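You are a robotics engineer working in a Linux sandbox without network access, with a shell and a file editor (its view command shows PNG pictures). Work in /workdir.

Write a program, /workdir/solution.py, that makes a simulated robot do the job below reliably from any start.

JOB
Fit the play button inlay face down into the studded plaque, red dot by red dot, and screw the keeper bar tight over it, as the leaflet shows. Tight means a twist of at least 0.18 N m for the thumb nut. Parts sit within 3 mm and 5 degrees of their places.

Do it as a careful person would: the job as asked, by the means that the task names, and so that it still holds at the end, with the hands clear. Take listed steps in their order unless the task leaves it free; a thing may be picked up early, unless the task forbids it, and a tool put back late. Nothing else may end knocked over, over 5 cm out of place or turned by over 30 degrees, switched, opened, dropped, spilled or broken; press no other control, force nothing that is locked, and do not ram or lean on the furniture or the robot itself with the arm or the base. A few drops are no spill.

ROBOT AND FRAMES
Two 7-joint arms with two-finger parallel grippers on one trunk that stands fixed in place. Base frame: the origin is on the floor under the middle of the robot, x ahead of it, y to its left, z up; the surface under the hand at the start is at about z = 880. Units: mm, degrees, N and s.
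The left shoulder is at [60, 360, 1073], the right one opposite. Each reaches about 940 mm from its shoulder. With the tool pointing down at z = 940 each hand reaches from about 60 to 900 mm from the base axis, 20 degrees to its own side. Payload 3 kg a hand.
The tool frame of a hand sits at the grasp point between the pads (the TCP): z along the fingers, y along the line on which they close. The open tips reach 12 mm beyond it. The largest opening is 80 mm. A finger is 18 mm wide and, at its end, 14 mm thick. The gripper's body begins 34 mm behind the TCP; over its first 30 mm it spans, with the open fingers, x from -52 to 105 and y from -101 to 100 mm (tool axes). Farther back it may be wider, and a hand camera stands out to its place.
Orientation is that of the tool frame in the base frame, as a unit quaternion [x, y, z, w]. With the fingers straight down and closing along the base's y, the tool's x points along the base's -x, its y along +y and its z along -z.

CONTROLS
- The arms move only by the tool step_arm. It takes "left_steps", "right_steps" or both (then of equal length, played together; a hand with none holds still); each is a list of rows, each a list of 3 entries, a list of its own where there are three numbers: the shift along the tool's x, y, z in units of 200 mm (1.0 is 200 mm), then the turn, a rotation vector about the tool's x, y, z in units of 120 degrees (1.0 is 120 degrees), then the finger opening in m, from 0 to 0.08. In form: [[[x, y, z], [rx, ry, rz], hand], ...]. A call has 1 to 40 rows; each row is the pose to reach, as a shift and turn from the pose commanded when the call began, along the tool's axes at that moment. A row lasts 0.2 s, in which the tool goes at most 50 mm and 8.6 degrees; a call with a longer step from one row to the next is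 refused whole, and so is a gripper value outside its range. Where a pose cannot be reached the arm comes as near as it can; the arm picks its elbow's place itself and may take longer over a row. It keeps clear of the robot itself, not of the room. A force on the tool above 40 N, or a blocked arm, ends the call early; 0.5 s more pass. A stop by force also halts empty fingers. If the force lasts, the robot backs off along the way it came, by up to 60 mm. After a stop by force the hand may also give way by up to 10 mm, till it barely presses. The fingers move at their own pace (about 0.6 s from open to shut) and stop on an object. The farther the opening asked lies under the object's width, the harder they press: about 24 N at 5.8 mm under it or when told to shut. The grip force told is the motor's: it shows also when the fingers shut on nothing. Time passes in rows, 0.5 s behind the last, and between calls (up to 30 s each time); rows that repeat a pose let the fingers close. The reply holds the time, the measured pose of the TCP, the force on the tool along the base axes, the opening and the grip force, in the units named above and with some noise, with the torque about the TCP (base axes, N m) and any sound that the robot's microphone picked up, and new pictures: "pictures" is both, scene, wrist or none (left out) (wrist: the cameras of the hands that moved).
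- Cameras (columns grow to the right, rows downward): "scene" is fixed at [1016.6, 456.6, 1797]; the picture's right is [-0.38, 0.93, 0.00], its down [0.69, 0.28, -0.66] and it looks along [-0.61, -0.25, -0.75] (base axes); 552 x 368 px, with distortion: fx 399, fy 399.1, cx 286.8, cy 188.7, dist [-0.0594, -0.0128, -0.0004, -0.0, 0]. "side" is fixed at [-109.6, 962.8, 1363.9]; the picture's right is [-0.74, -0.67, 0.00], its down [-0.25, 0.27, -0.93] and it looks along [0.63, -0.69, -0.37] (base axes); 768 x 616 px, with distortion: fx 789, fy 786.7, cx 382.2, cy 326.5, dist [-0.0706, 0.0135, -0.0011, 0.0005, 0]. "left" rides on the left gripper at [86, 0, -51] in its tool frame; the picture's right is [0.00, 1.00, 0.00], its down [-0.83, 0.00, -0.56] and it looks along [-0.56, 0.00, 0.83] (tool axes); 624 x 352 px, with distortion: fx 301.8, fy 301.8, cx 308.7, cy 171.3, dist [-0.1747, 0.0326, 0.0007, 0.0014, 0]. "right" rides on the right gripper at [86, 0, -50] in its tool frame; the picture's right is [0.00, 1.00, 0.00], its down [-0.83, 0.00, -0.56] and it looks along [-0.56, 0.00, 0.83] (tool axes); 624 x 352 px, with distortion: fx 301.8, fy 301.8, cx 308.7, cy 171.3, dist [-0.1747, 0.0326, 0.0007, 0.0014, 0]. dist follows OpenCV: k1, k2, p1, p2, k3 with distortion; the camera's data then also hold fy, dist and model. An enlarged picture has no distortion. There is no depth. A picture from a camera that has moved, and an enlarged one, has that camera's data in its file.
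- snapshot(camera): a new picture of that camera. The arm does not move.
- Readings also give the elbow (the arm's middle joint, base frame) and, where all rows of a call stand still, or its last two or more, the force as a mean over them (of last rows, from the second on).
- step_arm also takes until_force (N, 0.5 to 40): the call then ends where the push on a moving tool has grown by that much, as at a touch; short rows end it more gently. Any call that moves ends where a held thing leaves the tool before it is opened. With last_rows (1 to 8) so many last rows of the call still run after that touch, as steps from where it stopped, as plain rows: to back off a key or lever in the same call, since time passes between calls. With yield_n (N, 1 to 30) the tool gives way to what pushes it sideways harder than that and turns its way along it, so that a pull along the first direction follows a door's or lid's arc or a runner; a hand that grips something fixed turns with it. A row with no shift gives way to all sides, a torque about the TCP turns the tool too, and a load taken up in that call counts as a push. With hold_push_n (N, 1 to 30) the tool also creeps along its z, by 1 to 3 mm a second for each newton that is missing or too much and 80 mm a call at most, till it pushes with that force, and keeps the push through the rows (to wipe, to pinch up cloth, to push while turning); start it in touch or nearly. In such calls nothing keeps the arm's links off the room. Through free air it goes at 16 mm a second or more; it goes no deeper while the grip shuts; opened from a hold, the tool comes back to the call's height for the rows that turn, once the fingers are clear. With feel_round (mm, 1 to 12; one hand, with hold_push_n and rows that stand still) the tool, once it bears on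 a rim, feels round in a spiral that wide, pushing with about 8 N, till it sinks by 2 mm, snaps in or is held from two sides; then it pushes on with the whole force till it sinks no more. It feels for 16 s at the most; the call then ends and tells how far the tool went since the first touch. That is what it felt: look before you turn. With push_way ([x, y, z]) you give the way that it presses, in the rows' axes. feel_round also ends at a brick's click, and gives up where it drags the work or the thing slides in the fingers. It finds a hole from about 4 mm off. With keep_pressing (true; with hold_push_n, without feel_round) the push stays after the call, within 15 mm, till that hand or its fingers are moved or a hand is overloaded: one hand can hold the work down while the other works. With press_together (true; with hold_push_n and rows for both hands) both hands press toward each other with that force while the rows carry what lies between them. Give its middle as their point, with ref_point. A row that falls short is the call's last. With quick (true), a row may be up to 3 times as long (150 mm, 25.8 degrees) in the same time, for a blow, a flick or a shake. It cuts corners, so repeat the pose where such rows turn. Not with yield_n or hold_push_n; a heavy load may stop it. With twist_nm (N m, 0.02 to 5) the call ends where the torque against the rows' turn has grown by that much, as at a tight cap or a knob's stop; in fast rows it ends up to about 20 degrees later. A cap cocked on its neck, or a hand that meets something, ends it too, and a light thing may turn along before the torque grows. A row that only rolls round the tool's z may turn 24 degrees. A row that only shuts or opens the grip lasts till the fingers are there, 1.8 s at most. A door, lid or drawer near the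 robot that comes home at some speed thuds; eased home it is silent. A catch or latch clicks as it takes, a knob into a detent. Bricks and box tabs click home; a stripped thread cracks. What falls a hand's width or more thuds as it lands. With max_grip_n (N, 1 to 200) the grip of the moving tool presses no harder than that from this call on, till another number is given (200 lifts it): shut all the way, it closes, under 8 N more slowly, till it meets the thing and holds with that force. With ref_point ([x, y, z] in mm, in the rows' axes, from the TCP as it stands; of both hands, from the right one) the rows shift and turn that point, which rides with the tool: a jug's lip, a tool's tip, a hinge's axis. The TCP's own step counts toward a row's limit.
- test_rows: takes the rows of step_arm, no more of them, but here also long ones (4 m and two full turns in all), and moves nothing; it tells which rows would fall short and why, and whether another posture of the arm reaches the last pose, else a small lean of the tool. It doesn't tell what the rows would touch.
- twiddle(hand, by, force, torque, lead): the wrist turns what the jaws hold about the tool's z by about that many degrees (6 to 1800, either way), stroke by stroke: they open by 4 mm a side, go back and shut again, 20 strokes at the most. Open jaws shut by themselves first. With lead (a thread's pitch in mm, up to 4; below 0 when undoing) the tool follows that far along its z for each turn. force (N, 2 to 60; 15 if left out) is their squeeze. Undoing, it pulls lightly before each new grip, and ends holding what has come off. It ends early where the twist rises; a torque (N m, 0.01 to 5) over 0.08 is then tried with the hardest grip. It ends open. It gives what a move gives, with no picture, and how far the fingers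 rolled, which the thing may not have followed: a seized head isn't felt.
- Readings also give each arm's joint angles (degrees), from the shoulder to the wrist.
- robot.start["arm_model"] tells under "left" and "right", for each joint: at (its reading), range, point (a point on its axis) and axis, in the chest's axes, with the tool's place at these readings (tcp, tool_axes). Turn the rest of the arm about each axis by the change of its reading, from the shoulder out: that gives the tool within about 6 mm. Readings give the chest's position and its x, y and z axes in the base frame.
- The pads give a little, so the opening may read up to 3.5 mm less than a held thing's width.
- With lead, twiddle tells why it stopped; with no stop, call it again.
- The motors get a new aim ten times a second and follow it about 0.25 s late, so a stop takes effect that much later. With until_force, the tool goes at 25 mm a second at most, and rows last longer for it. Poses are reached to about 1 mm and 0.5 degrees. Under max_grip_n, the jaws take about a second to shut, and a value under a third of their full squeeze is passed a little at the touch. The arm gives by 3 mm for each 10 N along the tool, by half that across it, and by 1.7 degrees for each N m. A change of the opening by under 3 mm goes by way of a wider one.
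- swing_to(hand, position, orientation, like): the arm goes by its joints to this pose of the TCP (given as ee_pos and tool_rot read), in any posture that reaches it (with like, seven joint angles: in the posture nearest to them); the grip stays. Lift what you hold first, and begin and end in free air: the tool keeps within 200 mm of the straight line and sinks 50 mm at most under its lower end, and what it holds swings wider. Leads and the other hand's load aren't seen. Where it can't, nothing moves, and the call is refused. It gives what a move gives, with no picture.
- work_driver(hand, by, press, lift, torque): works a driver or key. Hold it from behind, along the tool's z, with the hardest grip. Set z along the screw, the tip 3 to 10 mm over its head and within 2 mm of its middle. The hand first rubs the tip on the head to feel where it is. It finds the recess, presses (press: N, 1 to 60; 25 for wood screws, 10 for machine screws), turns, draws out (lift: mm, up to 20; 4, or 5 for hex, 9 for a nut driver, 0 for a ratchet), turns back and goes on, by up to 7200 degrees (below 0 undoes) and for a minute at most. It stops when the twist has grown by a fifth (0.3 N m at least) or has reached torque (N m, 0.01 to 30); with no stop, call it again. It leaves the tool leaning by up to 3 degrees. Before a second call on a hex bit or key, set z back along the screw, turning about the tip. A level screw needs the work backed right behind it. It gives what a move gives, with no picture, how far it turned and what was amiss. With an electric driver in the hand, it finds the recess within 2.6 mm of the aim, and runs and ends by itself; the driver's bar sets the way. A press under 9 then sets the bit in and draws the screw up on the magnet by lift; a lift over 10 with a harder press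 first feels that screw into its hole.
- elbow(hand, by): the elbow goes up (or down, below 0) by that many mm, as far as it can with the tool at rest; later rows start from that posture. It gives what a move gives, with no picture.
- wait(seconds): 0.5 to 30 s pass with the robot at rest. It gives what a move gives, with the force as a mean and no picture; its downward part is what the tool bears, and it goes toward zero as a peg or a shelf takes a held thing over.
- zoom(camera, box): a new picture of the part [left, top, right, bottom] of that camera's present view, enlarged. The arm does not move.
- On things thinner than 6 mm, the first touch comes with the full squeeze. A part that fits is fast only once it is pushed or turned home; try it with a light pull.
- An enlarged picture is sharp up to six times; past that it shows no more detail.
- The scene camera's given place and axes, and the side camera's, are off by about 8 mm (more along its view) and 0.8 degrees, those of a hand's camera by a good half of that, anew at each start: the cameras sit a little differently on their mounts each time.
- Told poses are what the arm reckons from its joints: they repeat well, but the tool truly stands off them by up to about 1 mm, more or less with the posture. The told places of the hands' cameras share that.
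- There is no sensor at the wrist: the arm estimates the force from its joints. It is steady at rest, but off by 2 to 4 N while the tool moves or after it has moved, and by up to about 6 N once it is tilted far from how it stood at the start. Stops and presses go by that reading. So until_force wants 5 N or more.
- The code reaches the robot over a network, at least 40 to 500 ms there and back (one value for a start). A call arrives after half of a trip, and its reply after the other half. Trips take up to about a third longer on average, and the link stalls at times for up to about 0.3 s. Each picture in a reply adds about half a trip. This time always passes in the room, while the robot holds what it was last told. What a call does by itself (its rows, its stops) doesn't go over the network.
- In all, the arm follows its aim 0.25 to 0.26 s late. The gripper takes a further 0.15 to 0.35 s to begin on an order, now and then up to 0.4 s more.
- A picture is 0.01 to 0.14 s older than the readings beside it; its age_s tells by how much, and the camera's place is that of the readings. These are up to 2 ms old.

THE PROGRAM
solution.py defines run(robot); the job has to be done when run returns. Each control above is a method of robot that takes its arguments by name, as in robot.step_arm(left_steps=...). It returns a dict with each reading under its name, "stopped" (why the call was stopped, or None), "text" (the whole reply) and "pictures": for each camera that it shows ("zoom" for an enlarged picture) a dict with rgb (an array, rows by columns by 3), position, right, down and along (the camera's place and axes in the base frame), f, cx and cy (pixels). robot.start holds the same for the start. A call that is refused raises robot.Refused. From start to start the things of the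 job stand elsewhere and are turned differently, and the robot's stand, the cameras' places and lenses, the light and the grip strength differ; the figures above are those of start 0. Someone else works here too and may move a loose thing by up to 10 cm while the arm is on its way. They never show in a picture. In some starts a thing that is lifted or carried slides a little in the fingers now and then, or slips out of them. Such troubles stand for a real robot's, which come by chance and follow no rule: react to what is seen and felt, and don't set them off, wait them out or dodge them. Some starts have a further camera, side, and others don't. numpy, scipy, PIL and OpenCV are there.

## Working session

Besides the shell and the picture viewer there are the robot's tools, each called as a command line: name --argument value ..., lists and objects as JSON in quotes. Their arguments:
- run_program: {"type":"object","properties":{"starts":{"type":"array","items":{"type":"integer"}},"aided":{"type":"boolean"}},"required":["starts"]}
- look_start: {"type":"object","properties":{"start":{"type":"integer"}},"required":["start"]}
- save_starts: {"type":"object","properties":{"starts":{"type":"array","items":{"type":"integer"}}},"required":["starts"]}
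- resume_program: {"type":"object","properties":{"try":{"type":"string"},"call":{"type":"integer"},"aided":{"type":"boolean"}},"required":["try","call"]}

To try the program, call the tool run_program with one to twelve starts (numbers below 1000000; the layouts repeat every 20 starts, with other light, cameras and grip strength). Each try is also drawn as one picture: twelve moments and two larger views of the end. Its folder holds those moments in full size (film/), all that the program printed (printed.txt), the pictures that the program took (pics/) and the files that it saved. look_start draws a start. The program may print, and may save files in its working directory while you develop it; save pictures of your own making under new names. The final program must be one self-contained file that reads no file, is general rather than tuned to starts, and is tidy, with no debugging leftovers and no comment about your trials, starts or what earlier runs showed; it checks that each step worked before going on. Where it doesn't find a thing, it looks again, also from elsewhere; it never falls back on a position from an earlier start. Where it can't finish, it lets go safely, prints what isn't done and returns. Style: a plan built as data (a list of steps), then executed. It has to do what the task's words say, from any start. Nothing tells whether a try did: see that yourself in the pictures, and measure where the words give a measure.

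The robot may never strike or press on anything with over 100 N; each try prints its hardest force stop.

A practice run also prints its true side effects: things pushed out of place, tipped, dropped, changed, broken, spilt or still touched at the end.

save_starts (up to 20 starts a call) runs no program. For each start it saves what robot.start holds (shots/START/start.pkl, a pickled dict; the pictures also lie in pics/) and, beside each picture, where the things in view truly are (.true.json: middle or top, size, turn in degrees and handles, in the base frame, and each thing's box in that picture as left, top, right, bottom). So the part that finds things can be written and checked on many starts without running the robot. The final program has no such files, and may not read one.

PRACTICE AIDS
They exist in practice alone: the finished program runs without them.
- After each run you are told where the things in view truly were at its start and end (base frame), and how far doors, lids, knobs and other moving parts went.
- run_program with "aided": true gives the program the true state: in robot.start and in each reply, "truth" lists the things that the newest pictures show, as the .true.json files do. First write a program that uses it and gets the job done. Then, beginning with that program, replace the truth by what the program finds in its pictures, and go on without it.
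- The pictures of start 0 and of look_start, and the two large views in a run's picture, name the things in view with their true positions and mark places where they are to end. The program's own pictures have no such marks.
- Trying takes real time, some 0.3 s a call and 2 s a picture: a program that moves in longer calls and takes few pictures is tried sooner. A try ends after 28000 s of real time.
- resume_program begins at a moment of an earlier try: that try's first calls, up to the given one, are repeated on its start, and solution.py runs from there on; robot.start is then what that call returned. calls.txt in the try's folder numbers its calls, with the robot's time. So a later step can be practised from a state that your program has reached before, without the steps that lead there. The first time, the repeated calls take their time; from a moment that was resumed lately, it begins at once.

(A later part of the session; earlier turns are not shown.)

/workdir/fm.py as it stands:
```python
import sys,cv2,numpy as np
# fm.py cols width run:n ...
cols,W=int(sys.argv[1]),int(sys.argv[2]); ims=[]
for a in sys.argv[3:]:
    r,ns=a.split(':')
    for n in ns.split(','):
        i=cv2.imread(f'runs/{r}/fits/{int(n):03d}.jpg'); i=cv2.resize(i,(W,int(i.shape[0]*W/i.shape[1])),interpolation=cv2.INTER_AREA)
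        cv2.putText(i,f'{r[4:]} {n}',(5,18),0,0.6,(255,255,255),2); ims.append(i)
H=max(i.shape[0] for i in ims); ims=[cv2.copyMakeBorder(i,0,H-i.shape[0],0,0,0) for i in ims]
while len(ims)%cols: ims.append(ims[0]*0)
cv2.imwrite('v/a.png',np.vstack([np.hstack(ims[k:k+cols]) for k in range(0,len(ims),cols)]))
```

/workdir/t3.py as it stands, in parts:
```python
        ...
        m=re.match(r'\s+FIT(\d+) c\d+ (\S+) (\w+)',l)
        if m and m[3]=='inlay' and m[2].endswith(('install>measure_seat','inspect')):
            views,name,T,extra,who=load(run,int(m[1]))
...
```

run_program --starts '[82,83,85,86,88,93,95,96,97,100,102,103]' --aided true

```text
start 82: the program ran to its end; ended at 770 s after 278 calls; force stops 0; side effects: none; picture: runs/017_start82/film.png
truly, at the start (base frame, mm): play button inlay middle [555.0, 145.0, 908.0], turned -90.0 degrees; keeper bar middle [644.0, -226.0, 899.0], turned 165.0 degrees; thumb nut middle [473.0, -238.0, 901.0], turned 30.0 degrees; thumb nut middle [490.0, -326.0, 886.0], turned 78.0 degrees; paint pyramid middle [626.0, -480.0, 903.0], turned -91.0 degrees; painted plaque middle [689.0, -523.0, 936.0], turned -90.0 degrees; paint pyramid middle [748.0, -470.0, 903.0], turned -52.0 degrees; paint pyramid middle [643.0, -585.0, 903.0], turned -79.0 degrees; studded plaque middle [555.0, -30.0, 918.0], turned -90.0 degrees; button kit board middle [555.0, -30.0, 892.0], turned -90.0 degrees; paint pyramid middle [767.0, -584.0, 903.0], turned -82.0 degrees; cork mat middle [800.0, -125.0, 882.0], turned -88.0 degrees
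truly, at the end (base frame, mm): play button inlay middle [544.0, 29.0, 920.0], turned -101.0 degrees; keeper bar middle [644.0, -226.0, 899.0], turned 165.0 degrees; thumb nut middle [473.0, -238.0, 901.0], turned 30.0 degrees; thumb nut middle [490.0, -326.0, 886.0], turned 78.0 degrees; play button leaflet middle [559.0, 480.0, 1013.0], turned -95.0 degrees; paint pyramid middle [626.0, -480.0, 903.0], turned -91.0 degrees; painted plaque middle [689.0, -523.0, 936.0], turned -90.0 degrees; paint pyramid middle [643.0, -585.0, 903.0], turned -79.0 degrees; lid middle [735.0, 535.0, 936.0], turned -90.0 degrees; paint pyramid middle [748.0, -470.0, 903.0], turned -52.0 degrees
truly, parts that move: glue gun switch slides from 0 (shut) to 8 (open) mm: 0 at the start, 0 to 0 on the way, 0 at the end; glue gun trigger slides from 0 (shut) to 10 (open) mm: -0 at the start, -0 to -0 on the way, -0 at the end
drop inlay
[91s] the inlay left the fingers; trying again
[157s] the hand met something over the inlay; trying again
drop inlay
[209s] the inlay left the fingers; trying again
[246s] the hand met something over the inlay; trying again
[288s] the hand met something over the inlay; trying again
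[329s] the hand met something over the inlay; trying again
[371s] the hand met something over the inlay; trying again
[414s] the hand met something over the inlay; trying again
[458s] the hand met something over the inlay; trying again
[500s] the hand met something over the inlay; trying again
[544s] the hand met something over the inlay; trying again
[588s] the hand met something over the inlay; trying again
[631s] the hand met something over the inlay; trying again
[673s] the hand met something over the inlay; trying again
[720s] the fingers met something beside the inlay; trying again
[762s] the hand met something over the inlay; trying again
[763s] Stopped: the inlay could not be put in place. Not done: fit the inlay into the pocket
twists [] t 770.4 cpu 327

start 83: the program ran to its end; ended at 245 s after 101 calls; force stops 0; side effects: none; picture: runs/017_start83/film.png
truly, at the start (base frame, mm): play button inlay middle [505.0, 95.0, 908.0], turned -90.0 degrees; keeper bar middle [552.0, -216.0, 899.0], turned -17.0 degrees; thumb nut middle [402.0, -274.0, 901.0], turned 118.0 degrees; thumb nut middle [524.0, -354.0, 886.0], turned -40.0 degrees; studded plaque middle [505.0, -80.0, 918.0], turned -90.0 degrees; button kit board middle [505.0, -80.0, 892.0], turned -90.0 degrees; mixing cup middle [675.0, 15.0, 908.0], turned -90.0 degrees; resin mould middle [690.0, 175.0, 888.0], turned -90.0 degrees; paint pyramid middle [576.0, -530.0, 903.0], turned -91.0 degrees; glue gun switch middle [843.0, 65.0, 1001.0], slid to 0.0 (shut 0.0, open 8.0); painted plaque middle [639.0, -573.0, 936.0], turned -90.0 degrees; hot glue gun middle [824.0, 65.0, 949.0], turned 180.0 degrees; glue gun trigger middle [829.0, 65.0, 935.0], slid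 to -0.0 (shut 0.0, open 10.0); lid middle [850.0, 185.0, 1008.0], turned -80.0 degrees; play button leaflet middle [506.0, 417.0, 1013.0], turned -90.0 degrees
truly, at the end (base frame, mm): play button inlay middle [529.0, -79.0, 910.0], turned -90.0 degrees; keeper bar middle [552.0, -216.0, 899.0], turned -17.0 degrees; thumb nut middle [402.0, -274.0, 901.0], turned 118.0 degrees; thumb nut middle [524.0, -354.0, 886.0], turned -40.0 degrees; play button leaflet middle [506.0, 417.0, 1013.0], turned -90.0 degrees; lid middle [685.0, 485.0, 936.0], turned -90.0 degrees; paint pyramid middle [576.0, -530.0, 903.0], turned -91.0 degrees; painted plaque middle [639.0, -573.0, 936.0], turned -90.0 degrees; glitter jar middle [685.0, 485.0, 909.0], turned -90.0 degrees; paint pyramid middle [698.0, -520.0, 903.0], turned -52.0 degrees; paint pyramid middle [593.0, -635.0, 903.0], turned -79.0 degrees
truly, parts that move: glue gun switch slides from 0 (shut) to 8 (open) mm: 0 at the start, 0 to 0 on the way, 0 at the end; glue gun trigger slides from 0 (shut) to 10 (open) mm: -0 at the start, -0 to -0 on the way, -0 at the end; resin scale tare button slides from 0 (shut) to 2 (open) mm: -0 at the start, -0 to -0 on the way, -0 at the end
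drop inlay
[90s] the inlay left the fingers; trying again
drop inlay
[143s] the inlay left the fingers; trying again
twists [] t 244.9 cpu 90

start 85: the program ran to its end; ended at 1293 s after 477 calls; force stops 0; side effects: none; picture: runs/017_start85/film.png
truly, at the start (base frame, mm): play button inlay middle [505.0, 195.0, 908.0], turned -90.0 degrees; keeper bar middle [505.0, -115.0, 899.0], turned 0.0 degrees; thumb nut middle [401.0, -170.0, 901.0], turned -68.0 degrees; thumb nut middle [568.0, -239.0, 901.0], turned -34.0 degrees; paint pyramid middle [576.0, -430.0, 903.0], turned -91.0 degrees; studded plaque middle [505.0, 20.0, 918.0], turned -90.0 degrees; button kit board middle [505.0, 20.0, 892.0], turned -90.0 degrees; painted plaque middle [639.0, -473.0, 936.0], turned -90.0 degrees; mixing cup middle [675.0, 115.0, 908.0], turned -90.0 degrees; paint pyramid middle [593.0, -535.0, 903.0], turned -79.0 degrees; paint pyramid middle [698.0, -420.0, 903.0], turned -52.0 degrees; glue gun switch middle [843.0, 165.0, 1001.0], slid to 0.0 (shut 0.0, open 8.0); resin mould middle [690.0, 275.0, 888.0], turned -90.0 degrees; paint pyramid middle [717.0, -534.0, 903.0], turned -82.0 degrees; hot glue gun middle [824.0, 165.0, 949.0], turned 180.0 degrees; glue gun trigger middle [829.0, 165.0, 935.0], slid to -0.0 (shut 0.0, open 10.0)
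truly, at the end (base frame, mm): play button inlay middle [525.0, 40.0, 926.0], turned -54.0 degrees; keeper bar middle [505.0, -115.0, 899.0], turned 0.0 degrees; thumb nut middle [401.0, -170.0, 901.0], turned -68.0 degrees; thumb nut middle [568.0, -239.0, 901.0], turned -34.0 degrees; play button leaflet middle [511.0, 533.0, 1013.0], turned -98.0 degrees; painted plaque middle [639.0, -473.0, 936.0], turned -90.0 degrees; paint pyramid middle [576.0, -430.0, 903.0], turned -91.0 degrees; paint pyramid middle [593.0, -535.0, 903.0], turned -79.0 degrees; paint pyramid middle [698.0, -420.0, 903.0], turned -52.0 degrees; lid middle [685.0, 585.0, 936.0], turned -90.0 degrees; paint pyramid middle [717.0, -534.0, 903.0], turned -82.0 degrees; resin mould middle [690.0, 275.0, 888.0], turned -90.0 degrees; glitter jar middle [685.0, 585.0, 909.0], turned -90.0 degrees
truly, parts that move: glue gun switch slides from 0 (shut) to 8 (open) mm: 0 at the start, 0 to 0 on the way, 0 at the end; glue gun trigger slides from 0 (shut) to 10 (open) mm: -0 at the start, -0 to -0 on the way, -0 at the end
drop inlay
[86s] the inlay left the fingers; trying again
[161s] the fingers met something beside the inlay; trying again
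[239s] the fingers met something beside the inlay; trying again
[301s] the fingers met something beside the inlay; trying again
[401s] the fingers met something beside the inlay; trying again
[466s] the fingers met something beside the inlay; trying again
[544s] the fingers met something beside the inlay; trying again
[610s] the fingers met something beside the inlay; trying again
[691s] the inlay left the fingers; trying again
[842s] the fingers closed to 25 mm on the inlay; trying again
[917s] the fingers met something beside the inlay; trying again
[988s] the fingers met something beside the inlay; trying again
[1068s] the fingers met something beside the inlay; trying again
[1145s] the fingers met something beside the inlay; trying again
[1213s] the fingers met something beside the inlay; trying again
[1283s] the fingers met something beside the inlay; trying again
[1285s] Stopped: the inlay could not be put in place. Not done: fit the inlay into the pocket
twists [] t 1292.9 cpu 584

start 86: the program ran to its end; ended at 261 s after 94 calls; force stops 0; side effects: none; picture: runs/017_start86/film.png
truly, at the start (base frame, mm): play button inlay middle [655.0, 195.0, 908.0], turned -90.0 degrees; keeper bar middle [655.0, -115.0, 899.0], turned 0.0 degrees; thumb nut middle [758.0, -257.0, 886.0], turned 5.0 degrees; thumb nut middle [570.0, -180.0, 901.0], turned -55.0 degrees; studded plaque middle [655.0, 20.0, 918.0], turned -90.0 degrees; paint pyramid middle [726.0, -430.0, 903.0], turned -91.0 degrees; mixing cup middle [825.0, 115.0, 908.0], turned -90.0 degrees; button kit board middle [655.0, 20.0, 892.0], turned -90.0 degrees; resin mould middle [840.0, 275.0, 888.0], turned -90.0 degrees; glue gun switch middle [993.0, 165.0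, 1001.0], slid to 0.0 (shut 0.0, open 8.0); painted plaque middle [789.0, -473.0, 936.0], turned -90.0 degrees; lid middle [1000.0, 285.0, 1008.0], turned -80.0 degrees; play button leaflet middle [648.0, 512.0, 1013.0], turned -87.0 degrees; hot glue gun middle [974.0, 165.0, 949.0], turned 180.0 degrees; paint pyramid middle [743.0, -535.0, 903.0], turned -79.0 degrees; glue gun trigger middle [979.0, 165.0, 935.0], slid to -0.0 (shut 0.0, open 10.0)
truly, at the end (base frame, mm): play button inlay middle [682.0, 40.0, 926.0], turned -123.0 degrees; keeper bar middle [655.0, -115.0, 899.0], turned 0.0 degrees; thumb nut middle [758.0, -257.0, 886.0], turned 5.0 degrees; thumb nut middle [570.0, -180.0, 901.0], turned -55.0 degrees; play button leaflet middle [649.0, 515.0, 1013.0], turned -87.0 degrees; paint pyramid middle [726.0, -430.0, 903.0], turned -91.0 degrees; painted plaque middle [789.0, -473.0, 936.0], turned -90.0 degrees
truly, parts that move: glue gun switch slides from 0 (shut) to 8 (open) mm: 0 at the start, 0 to 0 on the way, 0 at the end; glue gun trigger slides from 0 (shut) to 10 (open) mm: -0 at the start, -0 to -0 on the way, -0 at the end
drop inlay
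[89s] the inlay left the fingers; trying again
[165s] the fingers met something beside the inlay; trying again
[250s] Stopped: the inlay is not to be seen. Not done: fit the inlay into the pocket
twists [] t 260.6 cpu 110

start 88: the program ran to its end; ended at 99 s after 43 calls; force stops 0; side effects: none; picture: runs/017_start88/film.png
truly, at the start (base frame, mm): play button inlay middle [605.0, 145.0, 908.0], turned -90.0 degrees; keeper bar middle [654.0, -258.0, 899.0], turned -94.0 degrees; thumb nut middle [729.0, -242.0, 886.0], turned -74.0 degrees; thumb nut middle [549.0, -333.0, 886.0], turned 48.0 degrees; studded plaque middle [605.0, -30.0, 918.0], turned -90.0 degrees; button kit board middle [605.0, -30.0, 892.0], turned -90.0 degrees; mixing cup middle [775.0, 65.0, 908.0], turned -90.0 degrees; paint pyramid middle [676.0, -480.0, 903.0], turned -91.0 degrees; painted plaque middle [739.0, -523.0, 936.0], turned -90.0 degrees; resin mould middle [790.0, 225.0, 888.0], turned -90.0 degrees; paint pyramid middle [798.0, -470.0, 903.0], turned -52.0 degrees; paint pyramid middle [693.0, -585.0, 903.0], turned -79.0 degrees; glue gun switch middle [943.0, 115.0, 1001.0], slid to 0.0 (shut 0.0, open 8.0); glue gun trigger middle [929.0, 115.0, 935.0], slid to -0.0 (shut 0.0, open 10.0); hot glue gun middle [924.0, 115.0, 949.0], turned 180.0 degrees; lid middle [950.0, 235.0, 1008.0], turned -80.0 degrees
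truly, at the end (base frame, mm): play button inlay middle [630.0, -30.0, 910.0], turned -90.0 degrees; keeper bar middle [654.0, -258.0, 899.0], turned -94.0 degrees; thumb nut middle [729.0, -242.0, 886.0], turned -74.0 degrees; thumb nut middle [549.0, -333.0, 886.0], turned 48.0 degrees; play button leaflet middle [633.0, 521.0, 1013.0], turned -93.0 degrees; paint pyramid middle [676.0, -480.0, 903.0], turned -91.0 degrees; painted plaque middle [739.0, -523.0, 936.0], turned -90.0 degrees; paint pyramid middle [693.0, -585.0, 903.0], turned -79.0 degrees
truly, parts that move: glue gun switch slides from 0 (shut) to 8 (open) mm: 0 at the start, 0 to 0 on the way, 0 at the end; glue gun trigger slides from 0 (shut) to 10 (open) mm: -0 at the start, -0 to -0 on the way, -0 at the end
drop inlay
[88s] the inlay left the fingers; trying again
twists [] t 99.0 cpu 29

start 93: the program ran to its end; ended at 278 s after 132 calls; force stops 0; side effects: none; picture: runs/017_start93/film.png
truly, at the start (base frame, mm): play button inlay middle [505.0, 145.0, 908.0], turned -90.0 degrees; keeper bar middle [505.0, -165.0, 899.0], turned 0.0 degrees; thumb nut middle [416.0, -261.0, 901.0], turned -45.0 degrees; thumb nut middle [571.0, -309.0, 886.0], turned -23.0 degrees; mixing cup middle [675.0, 65.0, 908.0], turned -90.0 degrees; glue gun switch middle [843.0, 115.0, 1001.0], slid to 0.0 (shut 0.0, open 8.0); studded plaque middle [505.0, -30.0, 918.0], turned -90.0 degrees; button kit board middle [505.0, -30.0, 892.0], turned -90.0 degrees; hot glue gun middle [824.0, 115.0, 949.0], turned 180.0 degrees; resin mould middle [690.0, 225.0, 888.0], turned -90.0 degrees; glue gun trigger middle [829.0, 115.0, 935.0], slid to -0.0 (shut 0.0, open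 10.0); lid middle [850.0, 235.0, 1008.0], turned -80.0 degrees; paint pyramid middle [576.0, -480.0, 903.0], turned -91.0 degrees; resin bottle middle [850.0, 235.0, 946.0], turned -80.0 degrees; painted plaque middle [639.0, -523.0, 936.0], turned -90.0 degrees; cork mat middle [750.0, -125.0, 882.0], turned -88.0 degrees
truly, at the end (base frame, mm): play button inlay middle [530.0, -30.0, 910.0], turned -90.0 degrees; keeper bar middle [530.0, -30.0, 920.0], turned 91.0 degrees; thumb nut middle [416.0, -261.0, 901.0], turned -45.0 degrees; thumb nut middle [571.0, -309.0, 886.0], turned -23.0 degrees; play button leaflet middle [501.0, 502.0, 1013.0], turned -92.0 degrees; painted plaque middle [639.0, -523.0, 936.0], turned -90.0 degrees; paint pyramid middle [576.0, -480.0, 903.0], turned -91.0 degrees; lid middle [685.0, 535.0, 936.0], turned -90.0 degrees; paint pyramid middle [593.0, -585.0, 903.0], turned -79.0 degrees; paint pyramid middle [698.0, -470.0, 903.0], turned -52.0 degrees; glitter jar middle [685.0, 535.0, 909.0], turned -90.0 degrees
truly, parts that move: glue gun switch slides from 0 (shut) to 8 (open) mm: 0 at the start, 0 to 0 on the way, 0 at the end; glue gun trigger slides from 0 (shut) to 10 (open) mm: -0 at the start, -0 to -0 on the way, -0 at the end
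[131s] the keeper bar is no longer where it was; trying again
drop keeper bar
[177s] the keeper bar left the fingers; trying again
drop keeper bar
[221s] the keeper bar left the fingers; trying again
drop keeper bar
[266s] the keeper bar left the fingers; trying again
twists [] t 277.5 cpu 65

start 95: the program ran to its end; ended at 189 s after 102 calls; force stops 0; side effects: none; picture: runs/017_start95/film.png
truly, at the start (base frame, mm): play button inlay middle [605.0, 245.0, 908.0], turned -90.0 degrees; keeper bar middle [553.0, -119.0, 899.0], turned -115.0 degrees; thumb nut middle [595.0, 174.0, 901.0], turned 96.0 degrees; thumb nut middle [660.0, -43.0, 901.0], turned 157.0 degrees; paint pyramid middle [676.0, -380.0, 903.0], turned -91.0 degrees; painted plaque middle [739.0, -423.0, 936.0], turned -90.0 degrees; paint pyramid middle [798.0, -370.0, 903.0], turned -52.0 degrees; paint pyramid middle [693.0, -485.0, 903.0], turned -79.0 degrees; studded plaque middle [605.0, 70.0, 918.0], turned -90.0 degrees; play button leaflet middle [609.0, 607.0, 1013.0], turned -91.0 degrees; button kit board middle [605.0, 70.0, 892.0], turned -90.0 degrees; resin mould middle [790.0, 325.0, 888.0], turned -90.0 degrees; mixing cup middle [775.0, 165.0, 908.0], turned -90.0 degrees; paint pyramid middle [817.0, -484.0, 903.0], turned -82.0 degrees; cork mat middle [850.0, -25.0, 882.0], turned -89.0 degrees
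truly, at the end (base frame, mm): play button inlay middle [630.0, 70.0, 910.0], turned -90.0 degrees; keeper bar middle [631.0, 70.0, 920.0], turned -90.0 degrees; thumb nut middle [595.0, 174.0, 901.0], turned 96.0 degrees; thumb nut middle [660.0, -43.0, 901.0], turned 157.0 degrees; play button leaflet middle [609.0, 607.0, 1013.0], turned -91.0 degrees; paint pyramid middle [676.0, -380.0, 903.0], turned -91.0 degrees; painted plaque middle [739.0, -423.0, 936.0], turned -90.0 degrees; paint pyramid middle [693.0, -485.0, 903.0], turned -79.0 degrees
truly, parts that move: glue gun switch slides from 0 (shut) to 8 (open) mm: 0 at the start, 0 to 0 on the way, 0 at the end; glue gun trigger slides from 0 (shut) to 10 (open) mm: -0 at the start, -0 to -0 on the way, -0 at the end
drop keeper bar
[132s] the keeper bar left the fingers; trying again
twists [] t 189.3 cpu 48

start 96: the program ran to its end; ended at 387 s after 222 calls; force stops 0; side effects: none; picture: runs/017_start96/film.png
truly, at the start (base frame, mm): play button inlay middle [605.0, 95.0, 908.0], turned -90.0 degrees; keeper bar middle [637.0, -274.0, 899.0], turned -170.0 degrees; thumb nut middle [503.0, -305.0, 901.0], turned -136.0 degrees; thumb nut middle [624.0, -350.0, 890.0], turned 140.0 degrees; mixing cup middle [775.0, 15.0, 908.0], turned -90.0 degrees; resin mould middle [790.0, 175.0, 888.0], turned -90.0 degrees; glue gun switch middle [943.0, 65.0, 1001.0], slid to 0.0 (shut 0.0, open 8.0); studded plaque middle [605.0, -80.0, 918.0], turned -90.0 degrees; lid middle [950.0, 185.0, 1008.0], turned -80.0 degrees; button kit board middle [605.0, -80.0, 892.0], turned -90.0 degrees; hot glue gun middle [924.0, 65.0, 949.0], turned 180.0 degrees; glue gun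 trigger middle [929.0, 65.0, 935.0], slid to -0.0 (shut 0.0, open 10.0); play button leaflet middle [620.0, 441.0, 1013.0], turned -86.0 degrees; paint pyramid middle [676.0, -530.0, 903.0], turned -91.0 degrees; resin bottle middle [950.0, 185.0, 946.0], turned -80.0 degrees
truly, at the end (base frame, mm): play button inlay middle [631.0, -81.0, 910.0], turned -90.0 degrees; keeper bar middle [631.0, -79.0, 920.0], turned -90.0 degrees; thumb nut middle [551.0, -79.0, 920.0], turned -138.0 degrees; thumb nut middle [624.0, -350.0, 890.0], turned 140.0 degrees; play button leaflet middle [620.0, 441.0, 1013.0], turned -86.0 degrees; paint pyramid middle [676.0, -530.0, 903.0], turned -91.0 degrees; painted plaque middle [739.0, -573.0, 936.0], turned -90.0 degrees; lid middle [785.0, 485.0, 936.0], turned -90.0 degrees
truly, parts that move: glue gun switch slides from 0 (shut) to 8 (open) mm: 0 at the start, 0 to 0 on the way, 0 at the end; glue gun trigger slides from 0 (shut) to 10 (open) mm: -0 at the start, -0 to -0 on the way, -0 at the end
[178s] the thumb nut left the fingers; trying again
drop thumb nut
[247s] the thumb nut left the fingers; trying again
drop thumb nut
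[286s] the thumb nut left the fingers; trying again
[350s] the left arm falls short; trying again
[360s] the left arm falls short; trying again
[362s] the left arm falls short; trying again
[364s] the left arm falls short; trying again
[365s] the left arm falls short; trying again
[367s] the left arm falls short; trying again
[369s] the left arm falls short; trying again
[371s] the left arm falls short; trying again
[372s] the left arm falls short; trying again
[374s] the left arm falls short; trying again
[376s] the left arm falls short; trying again
[378s] the left arm falls short; trying again
[379s] the left arm falls short; trying again
[380s] Stopped: the thumb nut could not be put in place. Not done: put a nut on the right stud
twists [] t 386.8 cpu 56

start 97: the program ran to its end; ended at 255 s after 132 calls; force stops 0; side effects: none; picture: runs/017_start97/film.png
truly, at the start (base frame, mm): play button inlay middle [555.0, 95.0, 908.0], turned -90.0 degrees; keeper bar middle [595.0, -254.0, 899.0], turned -128.0 degrees; thumb nut middle [511.0, -331.0, 901.0], turned 66.0 degrees; thumb nut middle [475.0, -282.0, 901.0], turned -28.0 degrees; mixing cup middle [725.0, 15.0, 908.0], turned -90.0 degrees; studded plaque middle [555.0, -80.0, 918.0], turned -90.0 degrees; button kit board middle [555.0, -80.0, 892.0], turned -90.0 degrees; resin mould middle [740.0, 175.0, 888.0], turned -90.0 degrees; glue gun switch middle [893.0, 65.0, 1001.0], slid to 0.0 (shut 0.0, open 8.0); lid middle [900.0, 185.0, 1008.0], turned -80.0 degrees; hot glue gun middle [874.0, 65.0, 949.0], turned 180.0 degrees; glue gun trigger middle [879.0, 65.0, 935.0], slid to -0.0 (shut 0.0, open 10.0); paint pyramid middle [626.0, -530.0, 903.0], turned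 -91.0 degrees; painted plaque middle [689.0, -573.0, 936.0], turned -90.0 degrees; resin bottle middle [900.0, 185.0, 946.0], turned -80.0 degrees; play button leaflet middle [535.0, 431.0, 1013.0], turned -90.0 degrees
truly, at the end (base frame, mm): play button inlay middle [580.0, -80.0, 910.0], turned -90.0 degrees; keeper bar middle [579.0, -80.0, 920.0], turned -90.0 degrees; thumb nut middle [579.0, -137.0, 937.0], turned -114.0 degrees; thumb nut middle [551.0, -136.0, 920.0], turned 19.0 degrees; play button leaflet middle [535.0, 431.0, 1013.0], turned -90.0 degrees; paint pyramid middle [626.0, -530.0, 903.0], turned -91.0 degrees; painted plaque middle [689.0, -573.0, 936.0], turned -90.0 degrees; lid middle [735.0, 485.0, 936.0], turned -90.0 degrees; glitter jar middle [735.0, 485.0, 909.0], turned -90.0 degrees; paint pyramid middle [643.0, -635.0, 903.0], turned -79.0 degrees
truly, parts that move: glue gun switch slides from 0 (shut) to 8 (open) mm: 0 at the start, 0 to 0 on the way, 0 at the end; glue gun trigger slides from 0 (shut) to 10 (open) mm: -0 at the start, -0 to -0 on the way, -0 at the end
drop thumb nut
[190s] the thumb nut left the fingers; trying again
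twists [] t 254.7 cpu 49

start 100: the program ran to its end; ended at 214 s after 88 calls; force stops 0; side effects: none; picture: runs/017_start100/film.png
truly, at the start (base frame, mm): play button inlay middle [555.0, 195.0, 908.0], turned -90.0 degrees; keeper bar middle [568.0, -96.0, 899.0], turned 179.0 degrees; thumb nut middle [555.0, -236.0, 901.0], turned 50.0 degrees; thumb nut middle [462.0, -227.0, 901.0], turned -152.0 degrees; studded plaque middle [555.0, 20.0, 918.0], turned -90.0 degrees; mixing cup middle [725.0, 115.0, 908.0], turned -90.0 degrees; button kit board middle [555.0, 20.0, 892.0], turned -90.0 degrees; painted plaque middle [689.0, -473.0, 936.0], turned -90.0 degrees; paint pyramid middle [626.0, -430.0, 903.0], turned -91.0 degrees; resin mould middle [740.0, 275.0, 888.0], turned -90.0 degrees; glue gun switch middle [893.0, 165.0, 1001.0], slid to 0.0 (shut 0.0, open 8.0); paint pyramid middle [747.0, -420.0, 903.0], turned -52.0 degrees; lid middle [900.0, 285.0, 1008.0], turned -80.0 degrees; paint pyramid middle [643.0, -535.0, 903.0], turned -79.0 degrees; hot glue gun middle [874.0, 165.0, 949.0], turned 180.0 degrees; glue gun trigger middle [879.0, 165.0, 935.0], slid to -0.0 (shut 0.0, open 10.0)
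truly, at the end (base frame, mm): play button inlay middle [583.0, 45.0, 928.0], turned -120.0 degrees; keeper bar middle [568.0, -96.0, 899.0], turned 179.0 degrees; thumb nut middle [555.0, -236.0, 901.0], turned 50.0 degrees; thumb nut middle [462.0, -227.0, 901.0], turned -152.0 degrees; play button leaflet middle [563.0, 560.0, 1013.0], turned -85.0 degrees; painted plaque middle [689.0, -473.0, 936.0], turned -90.0 degrees; paint pyramid middle [626.0, -430.0, 903.0], turned -91.0 degrees; paint pyramid middle [643.0, -535.0, 903.0], turned -79.0 degrees; paint pyramid middle [747.0, -420.0, 903.0], turned -52.0 degrees; lid middle [735.0, 585.0, 936.0], turned -90.0 degrees
truly, parts that move: glue gun switch slides from 0 (shut) to 8 (open) mm: 0 at the start, 0 to 0 on the way, 0 at the end; glue gun trigger slides from 0 (shut) to 10 (open) mm: -0 at the start, -0 to -0 on the way, -0 at the end
drop inlay
[81s] the inlay left the fingers; trying again
drop inlay
[128s] the inlay left the fingers; trying again
[203s] Stopped: the inlay is not to be seen. Not done: fit the inlay into the pocket
twists [] t 213.6 cpu 94

start 102: the program ran to its end; ended at 251 s after 113 calls; force stops 0; side effects: none; picture: runs/017_start102/film.png
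truly, at the start (base frame, mm): play button inlay middle [555.0, 145.0, 908.0], turned -90.0 degrees; keeper bar middle [644.0, -226.0, 899.0], turned 165.0 degrees; thumb nut middle [473.0, -238.0, 901.0], turned 30.0 degrees; thumb nut middle [490.0, -326.0, 886.0], turned 78.0 degrees; studded plaque middle [555.0, -30.0, 918.0], turned -90.0 degrees; button kit board middle [555.0, -30.0, 892.0], turned -90.0 degrees; mixing cup middle [725.0, 65.0, 908.0], turned -90.0 degrees; paint pyramid middle [626.0, -480.0, 903.0], turned -91.0 degrees; resin mould middle [740.0, 225.0, 888.0], turned -90.0 degrees; painted plaque middle [689.0, -523.0, 936.0], turned -90.0 degrees; cork mat middle [800.0, -125.0, 882.0], turned -88.0 degrees; glue gun switch middle [893.0, 115.0, 1001.0], slid to 0.0 (shut 0.0, open 8.0)
truly, at the end (base frame, mm): play button inlay middle [581.0, -31.0, 910.0], turned -90.0 degrees; keeper bar middle [644.0, -226.0, 899.0], turned 165.0 degrees; thumb nut middle [473.0, -238.0, 901.0], turned 30.0 degrees; thumb nut middle [490.0, -326.0, 886.0], turned 78.0 degrees; play button leaflet middle [559.0, 480.0, 1013.0], turned -95.0 degrees; paint pyramid middle [626.0, -480.0, 903.0], turned -91.0 degrees; painted plaque middle [689.0, -523.0, 936.0], turned -90.0 degrees; paint pyramid middle [643.0, -585.0, 903.0], turned -79.0 degrees; lid middle [735.0, 535.0, 936.0], turned -90.0 degrees; paint pyramid middle [748.0, -470.0, 903.0], turned -52.0 degrees
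truly, parts that move: glue gun switch slides from 0 (shut) to 8 (open) mm: 0 at the start, 0 to 0 on the way, 0 at the end; glue gun trigger slides from 0 (shut) to 10 (open) mm: -0 at the start, -0 to -0 on the way, -0 at the end
drop inlay
[84s] the inlay left the fingers; trying again
[120s] the inlay is no longer where it was; trying again
drop inlay
[174s] the inlay left the fingers; trying again
twists [] t 251.4 cpu 90

start 103: the program ran to its end; ended at 278 s after 138 calls; force stops 0; side effects: none; picture: runs/017_start103/film.png
truly, at the start (base frame, mm): play button inlay middle [505.0, 95.0, 908.0], turned -90.0 degrees; keeper bar middle [552.0, -216.0, 899.0], turned -17.0 degrees; thumb nut middle [402.0, -274.0, 901.0], turned 118.0 degrees; thumb nut middle [524.0, -354.0, 886.0], turned -40.0 degrees; studded plaque middle [505.0, -80.0, 918.0], turned -90.0 degrees; button kit board middle [505.0, -80.0, 892.0], turned -90.0 degrees; paint pyramid middle [576.0, -530.0, 903.0], turned -91.0 degrees; mixing cup middle [675.0, 15.0, 908.0], turned -90.0 degrees; painted plaque middle [639.0, -573.0, 936.0], turned -90.0 degrees; resin mould middle [690.0, 175.0, 888.0], turned -90.0 degrees; paint pyramid middle [593.0, -635.0, 903.0], turned -79.0 degrees; glue gun switch middle [843.0, 65.0, 1001.0], slid to 0.0 (shut 0.0, open 8.0); paint pyramid middle [698.0, -520.0, 903.0], turned -52.0 degrees; play button leaflet middle [506.0, 417.0, 1013.0], turned -90.0 degrees; lid middle [850.0, 185.0, 1008.0], turned -80.0 degrees; hot glue gun middle [824.0, 65.0, 949.0], turned 180.0 degrees
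truly, at the end (base frame, mm): play button inlay middle [530.0, -81.0, 910.0], turned -90.0 degrees; keeper bar middle [530.0, -80.0, 920.0], turned 90.0 degrees; thumb nut middle [402.0, -274.0, 901.0], turned 118.0 degrees; thumb nut middle [524.0, -354.0, 886.0], turned -40.0 degrees; play button leaflet middle [506.0, 417.0, 1013.0], turned -90.0 degrees; lid middle [685.0, 485.0, 936.0], turned -90.0 degrees; paint pyramid middle [576.0, -530.0, 903.0], turned -91.0 degrees; painted plaque middle [639.0, -573.0, 936.0], turned -90.0 degrees; glitter jar middle [685.0, 485.0, 909.0], turned -90.0 degrees; paint pyramid middle [698.0, -520.0, 903.0], turned -52.0 degrees; paint pyramid middle [593.0, -635.0, 903.0], turned -79.0 degrees; resin scale tare button middle [679.0, 575.0, 899.0], slid to -0.0 (shut 0.0, open 2.0)
truly, parts that move: glue gun switch slides from 0 (shut) to 8 (open) mm: 0 at the start, 0 to 0 on the way, 0 at the end; resin scale tare button slides from 0 (shut) to 2 (open) mm: -0 at the start, -0 to -0 on the way, -0 at the end; glue gun trigger slides from 0 (shut) to 10 (open) mm: -0 at the start, -0 to -0 on the way, -0 at the end
drop keeper bar
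[142s] the keeper bar left the fingers; trying again
drop keeper bar
[185s] the keeper bar left the fingers; trying again
drop keeper bar
[266s] the keeper bar left the fingers; trying again
twists [] t 277.4 cpu 61
```

```bash
cd /workdir; python - <<'E'
import cv2,glob,numpy as np,re
ims=[]
def last(run,pat,k):
    ns=[int(m[1]) for l in open(f'runs/{run}/dbg.txt') if (m:=re.match(r'\s+FIT(\d+) c\d+ (\S+)',l)) and pat in m[2]]
    return ns[k]
import sys
print(' '.join(f'{r}:{last(r,p,k)}' for r,p,k in [('017_start82','inspect',1),('017_start82','inspect',4),('017_start85','inspect',1),('017_start86','inspect',1),('017_start100','inspect',-1),('017_start86','inspect',-1)]),file=open('/tmp/a','w'))
E
python fm.py 2 640 $(cat /tmp/a); ./LL runs/017_start82 215 290 | grep -vE "scan|plaque \[" | sed -E "s/\('(nut|bar)', \[[^]]*\][^)]*\),? ?//g" | cut -c1-140 | head -24;  ./LL runs/017_start96 335 366 | grep -vE "scan|TRUE" | cut -c1-230 | head -12
```

```text
82 find>survey>tr l 218.0 [603.7, 101.2, 1198.2] yaw 1 tl 20 Fz 0.4 op 9.9 0.1 
   TRUE [('lay', [544, 27, 920], -101, 0), ]
84 find>inspect>tr l 225.9 [593.4, 26.4, 1047.5] yaw 0 tl 16 Fz 0.9 op 9.9 0.1 
86 find>inspect>tr l 237.9 [537.7, 26.4, 1056.7] yaw 0 tl 8 Fz -0.5 op 9.9 0.0 
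   FIT19 c87 find>inspect inlay [543.6  25.5 920.4] yaw 79.4 tilt 0.4 q 0.82 s 137
88 pick>tr l 244.1 [543.4, 25.8, 973.8] yaw -100 tl 0 Fz -0.1 op 66.2 0.0 
89 pick>feel l 246.1 [544.5, 26.6, 953.7] yaw -100 tl 0 Fz 2 op 66.2 0.5 ["ST 4  FORCE
## the hand met something over the inlay; trying again
90 let_go l 247.5 [543.8, 26.4, 972.6] yaw -100 tl 0 Fz -1.9 op 66.2 0.0 
91 sits>tr l 248.8 [579.9, -29.1, 972] yaw -100 tl 0 Fz -1 op 66.2 0.1 
   FIT21 c93 sits>measure_seat inlay [579.7 -30.4 910.6] yaw 89.4 tilt 1.6 q 0.44 s 17
94 find>survey>tr l 254.2 [603.6, 101.4, 1198.5] yaw 0 tl 20 Fz -0.1 op 66.2 0.1 
96 find>inspect>tr l 262.8 [592.5, 27.5, 1048.3] yaw 0 tl 16 Fz 0.6 op 66.2 0.0 
98 find>inspect>tr l 273.8 [537.1, 27.1, 1057.1] yaw 0 tl 8 Fz 0 op 66.2 0.0 
   FIT22 c99 find>inspect inlay [543.3  26.1 920.9] yaw 79.3 tilt 0.3 q 0.74 s 122
100 pick>use>park>tr l 278.3 [480.5, 100.8, 1249.3] yaw 0 tl 0 Fz -0.7 op 66.2 0.1 
101 pick>use>park>move l 280.8 [479.3, 400.8, 1249.3] yaw 0 tl 0 Fz 0.8 op 66.2 0.1 
102 pick>use>move r 283.2 [479.8, -100.2, 1249.5] yaw 0 tl 0 Fz 0.6 op 79.9 0.0 
103 pick>tr r 286.1 [543.3, 25.3, 973.9] yaw 79 tl 0 Fz 0.2 op 65.9 0.0 
104 pick>feel r 288.2 [544.2, 25.4, 953.6] yaw 79 tl 0 Fz 2 op 65.9 0.4 ["ST 4  FORCE
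## the hand met something over the inlay; trying again
105 let_go r 289.5 [543.6, 25.2, 971.9] yaw 79 tl 0 Fz -0.5 op 65.9 0.1 
183 turn_over>settle>move l 336.5 [570, -154.4, 1193.5] yaw -135 tl 90 Fz 1.7 op 45.9 0.0 
184 turn_over>feel l 338.8 [570.5, -173.7, 1193.5] yaw -153 tl 90 Fz 2.4 op 45.9 0.0 
185 turn_over>take>fingers l 340.6 [569.7, -174.3, 1193.5] yaw -135 tl 90 Fz 0.9 op 24.9 42.1 
186 turn_over>fingers r 341.8 [569.3, -189.7, 1194.4] yaw 0 tl 90 Fz -1.5 op 46.2 0.0 
187 turn_over>fingers r 342.7 [569.3, -189.7, 1194.4] yaw 0 tl 90 Fz -1.5 op 46.2 0.1 
188 turn_over>move r 344.0 [568.6, -280.1, 1194.8] yaw 0 tl 90 Fz -0.6 op 46.2 0.0 
189 turn_over>move r 347.2 [479.3, -399.7, 1250.6] yaw -0 tl 0 Fz 0.3 op 46.2 0.1 
190 turn_over>move l 349.6 [568.3, -180.1, 1159.2] yaw -90 tl 40 Fz 0.1 op 24.9 41.4 ['left hand out of reach, approached as far as the arm can: row 8 (row 8: joint 1 at its end (1 is at the shoulder)
## the left arm falls short; trying again
191 let_go>set_down>tr l 352.2 [551.6, -78.5, 972.2] yaw -90 tl 0 Fz 0.4 op 24.9 41.9 
192 let_go>set_down>move l 353.6 [550, -79.6, 942.8] yaw -90 tl 0 Fz 0.7 op 24.9 41.8 
193 let_go>set_down>feel l 356.4 [550.5, -79.1, 928.7] yaw -90 tl 0 Fz -0.9 op 24.9 42.1 ["ST 10  FORCE
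```

View /workdir/v/a.png

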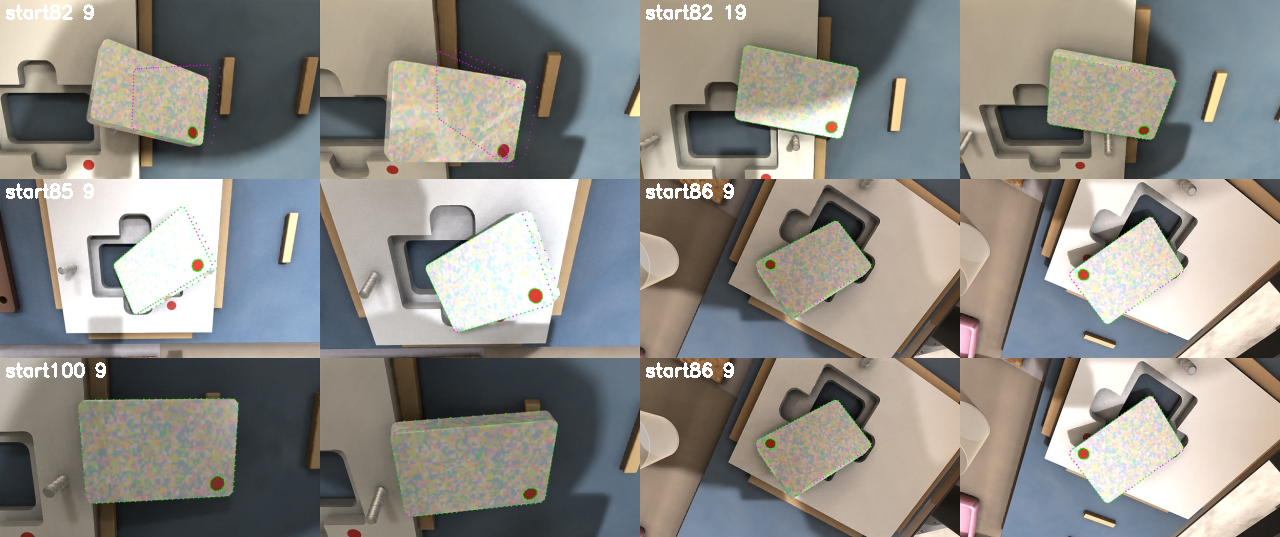

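```bash
cd /workdir; grep -E "^(176|177|178|179|180|181|182|183|184|189|190|191|193|195|196|197|198|199) " runs/017_start96/dbg.txt | sed -E 's/install>//; s/ F \[[^]]*\] Tz \S+//; s/ lag.*//' | cut -c1-260; ./S 017_start86 165 250 inlay "nut|bar" | cut -c1-110 | head -16; ./S 017_start100 128 205 inlay "nut|bar" | cut -c1-110 | head -12;  ./S 017_start85 86 240 zzz "nut|bar" | cut -c1-110 | head -12
```

```text
177 turn_over>travel>move r 323.7 [569.0, -250.2, 1194.1] yaw -0 tl 0 op 24.6 41.9 j7 26 
178 turn_over>move r 327.0 [569.1, -190.0, 1194.5] yaw 0 tl 90 op 24.4 41.9 j7 2 
180 turn_over>move l 332.5 [563.4, -31.4, 1248.4] yaw -47 tl 82 op 45.9 0.0 j7 -52 
181 turn_over>move l 334.7 [570.3, -142.8, 1193.2] yaw -135 tl 90 op 45.9 0.0 j7 -66 
183 turn_over>settle>move l 336.5 [570.0, -154.4, 1193.5] yaw -135 tl 90 op 45.9 0.0 j7 -66 
184 turn_over>feel l 338.8 [570.5, -173.7, 1193.5] yaw -153 tl 90 op 45.9 0.0 j7 -66 
189 turn_over>move r 347.2 [479.3, -399.7, 1250.6] yaw -0 tl 0 op 46.2 0.1 j7 20 
190 turn_over>move l 349.6 [568.3, -180.1, 1159.2] yaw -90 tl 40 op 24.9 41.4 j7 -24 ['left hand out of reach, approached as far as the arm can: row 8 (row 8: joint 1 at its end (1 is at the shoulder); short by 7.0 mm and 10.0 degrees)']
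191 let_go>set_down>travel>move l 352.2 [551.6, -78.5, 972.2] yaw -90 tl 0 op 24.9 41.9 j7 -12 
193 let_go>set_down>feel l 356.4 [550.5, -79.1, 928.7] yaw -90 tl 0 op 24.9 42.1 j7 -11 ["stopped in row 10 (left hand): the force on the tool changed by as much as was asked; the commanded pose now lies on the row's line, as far along as the tool go"]
195 let_go>set_down>travel>move l 359.2 [551.3, -78.4, 972.6] yaw -90 tl 0 op 38.9 0.1 j7 -13 
196 find>inspect>travel>move l 360.0 [551.3, -78.4, 972.3] yaw -90 tl 0 op 38.9 0.1 j7 -13 ['left hand out of reach, approached as far as the arm can: row 1 (row 1: joint 1 at its end (1 is at the shoulder); short by 36.0 mm and 8.0 degrees)']
197 let_go l 360.9 [551.3, -78.4, 972.3] yaw -90 tl 0 op 38.9 0.0 j7 -13 
198 find>inspect>travel>move l 361.8 [551.3, -78.4, 972.3] yaw -90 tl 0 op 38.9 0.0 j7 -13 ['left hand out of reach, approached as far as the arm can: row 1 (row 1: joint 1 at its end (1 is at the shoulder); short by 24.0 mm and 5.0 degrees)']
199 let_go l 362.7 [551.3, -78.4, 972.3] yaw -90 tl 0 op 38.9 0.1 j7 -13 
## the fingers met something beside the inlay; trying again
   TRUE [('lay', [682, 40, 926], -123, 33), ]
   FIT12 c65 sits>measure_seat inlay [679.5  21.  911.1] yaw 90.0 tilt 1.3 q 0.36 s 7
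   scan inlay [(0.73, [680, -96], 0), (0.66, [690, 34], 45), (0.54, [608, 60], 0)]
   scan inlay [(0.64, [694, -17], 0), (0.55, [610, -17], 180), (0.55, [686, 67], 5)]
   scan inlay [(0.77, [680, -96], 0), (0.68, [692, 34], 45), (0.55, [608, 60], 0)]
   scan inlay [(0.65, [694, -17], 0), (0.55, [610, -17], 180), (0.55, [686, 67], 5)]
   scan inlay [(0.87, [696, 61], 55), (0.65, [850, 265], 90), (0.62, [740, 113], -75)]
   scan inlay [(0.84, [688, 48], 55), (0.59, [730, 98], -75), (0.57, [610, -26], 180)]
   scan inlay [(0.87, [696, 61], 55), (0.66, [848, 267], 90), (0.62, [682, -95], 0)]
   scan inlay [(0.87, [686, 48], 55), (0.61, [730, 98], -75), (0.57, [610, -26], 180)]
   scan inlay [(0.75, [740, 131], -80), (0.74, [694, 77], 60), (0.64, [836, 251], 5)]
   scan inlay [(0.83, [686, 50], 60), (0.71, [736, 104], -85), (0.57, [610, -30], 180)]
   scan inlay [(0.83, [692, 36], 45), (0.76, [682, -96], 0), (0.56, [578, -148], 90)]
   scan inlay [(0.65, [684, 39], 50), (0.56, [610, -17], 180), (0.49, [608, 67], 175)]
   scan inlay [(0.85, [698, 53], 50), (0.62, [826, 267], -90), (0.61, [684, -97], 0)]
## the inlay left the fingers; trying again
   TRUE [('lay', [583, 45, 928], -120, 36), ]
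   FIT14 c62 sits>measure_seat inlay [579.2  20.1 908.2] yaw 90.6 tilt 1.4 q 0.40 s 12
   scan inlay [(0.76, [590, 41], 50), (0.67, [746, 269], 90), (0.54, [508, 63], 0)]
   scan inlay [(0.7, [589, 36], 70), (0.56, [511, -16], 180), (0.53, [509, 68], 0)]
   scan inlay [(0.76, [590, 41], 50), (0.66, [726, 269], -90), (0.54, [508, 63], 0)]
   scan inlay [(0.67, [585, 44], 55), (0.59, [597, -18], 0), (0.57, [511, -16], 180)]
   scan inlay [(0.81, [589, 63], 60), (0.68, [745, 265], 90), (0.65, [637, 115], -85)]
   scan inlay [(0.84, [583, 50], 60), (0.57, [509, -26], 180), (0.55, [629, 104], -80)]
   scan inlay [(0.83, [585, 61], 60), (0.68, [725, 265], -90), (0.64, [633, 113], -85)]
   scan inlay [(0.88, [581, 50], 60), (0.62, [631, 102], -85), (0.54, [597, -24], 180)]
   scan inlay [(0.75, [589, 83], 65), (0.68, [637, 137], -85), (0.6, [591, -75], 0)]
## the inlay left the fingers; trying again
   TRUE [('lay', [528, 41, 926], -54, 34), ]
   FIT8 c40 sits>measure_seat inlay [530.6  21.  908. ] yaw 89.3 tilt 1.4 q 0.40 s 12
   FIT9 c55 find>inspect inlay [528.1  41.9 925.6] yaw 126.2 tilt 34.1 q 0.75 s 122
   FIT10 c58 pick>confirm inlay [527.9  41.6 925.4] yaw 126.2 tilt 34.4 q 0.85 s 53
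60 pick>feel r 159.6 [525.3, 33.2, 940.9] yaw 124 tl 31 Fz 0.8 op 66.0 0.2 ["ST 5  FORCE
## the fingers met something beside the inlay; trying again
   FIT12 c65 sits>measure_seat inlay [530.6  19.9 905.8] yaw 90.2 tilt 0.8 q 0.31 s 2
   FIT13 c81 find>inspect inlay [528.   41.6 925.9] yaw 126.2 tilt 34.3 q 0.65 s 95
   FIT14 c87 pick>confirm inlay [527.8  41.8 925.9] yaw 125.7 tilt 34.5 q 0.77 s 50
90 pick>feel l 237.8 [525.1, 33, 940.9] yaw -56 tl 31 Fz 1.5 op 65.6 0.1 ["ST 5  FORCE
## the fingers met something beside the inlay; trying again
```

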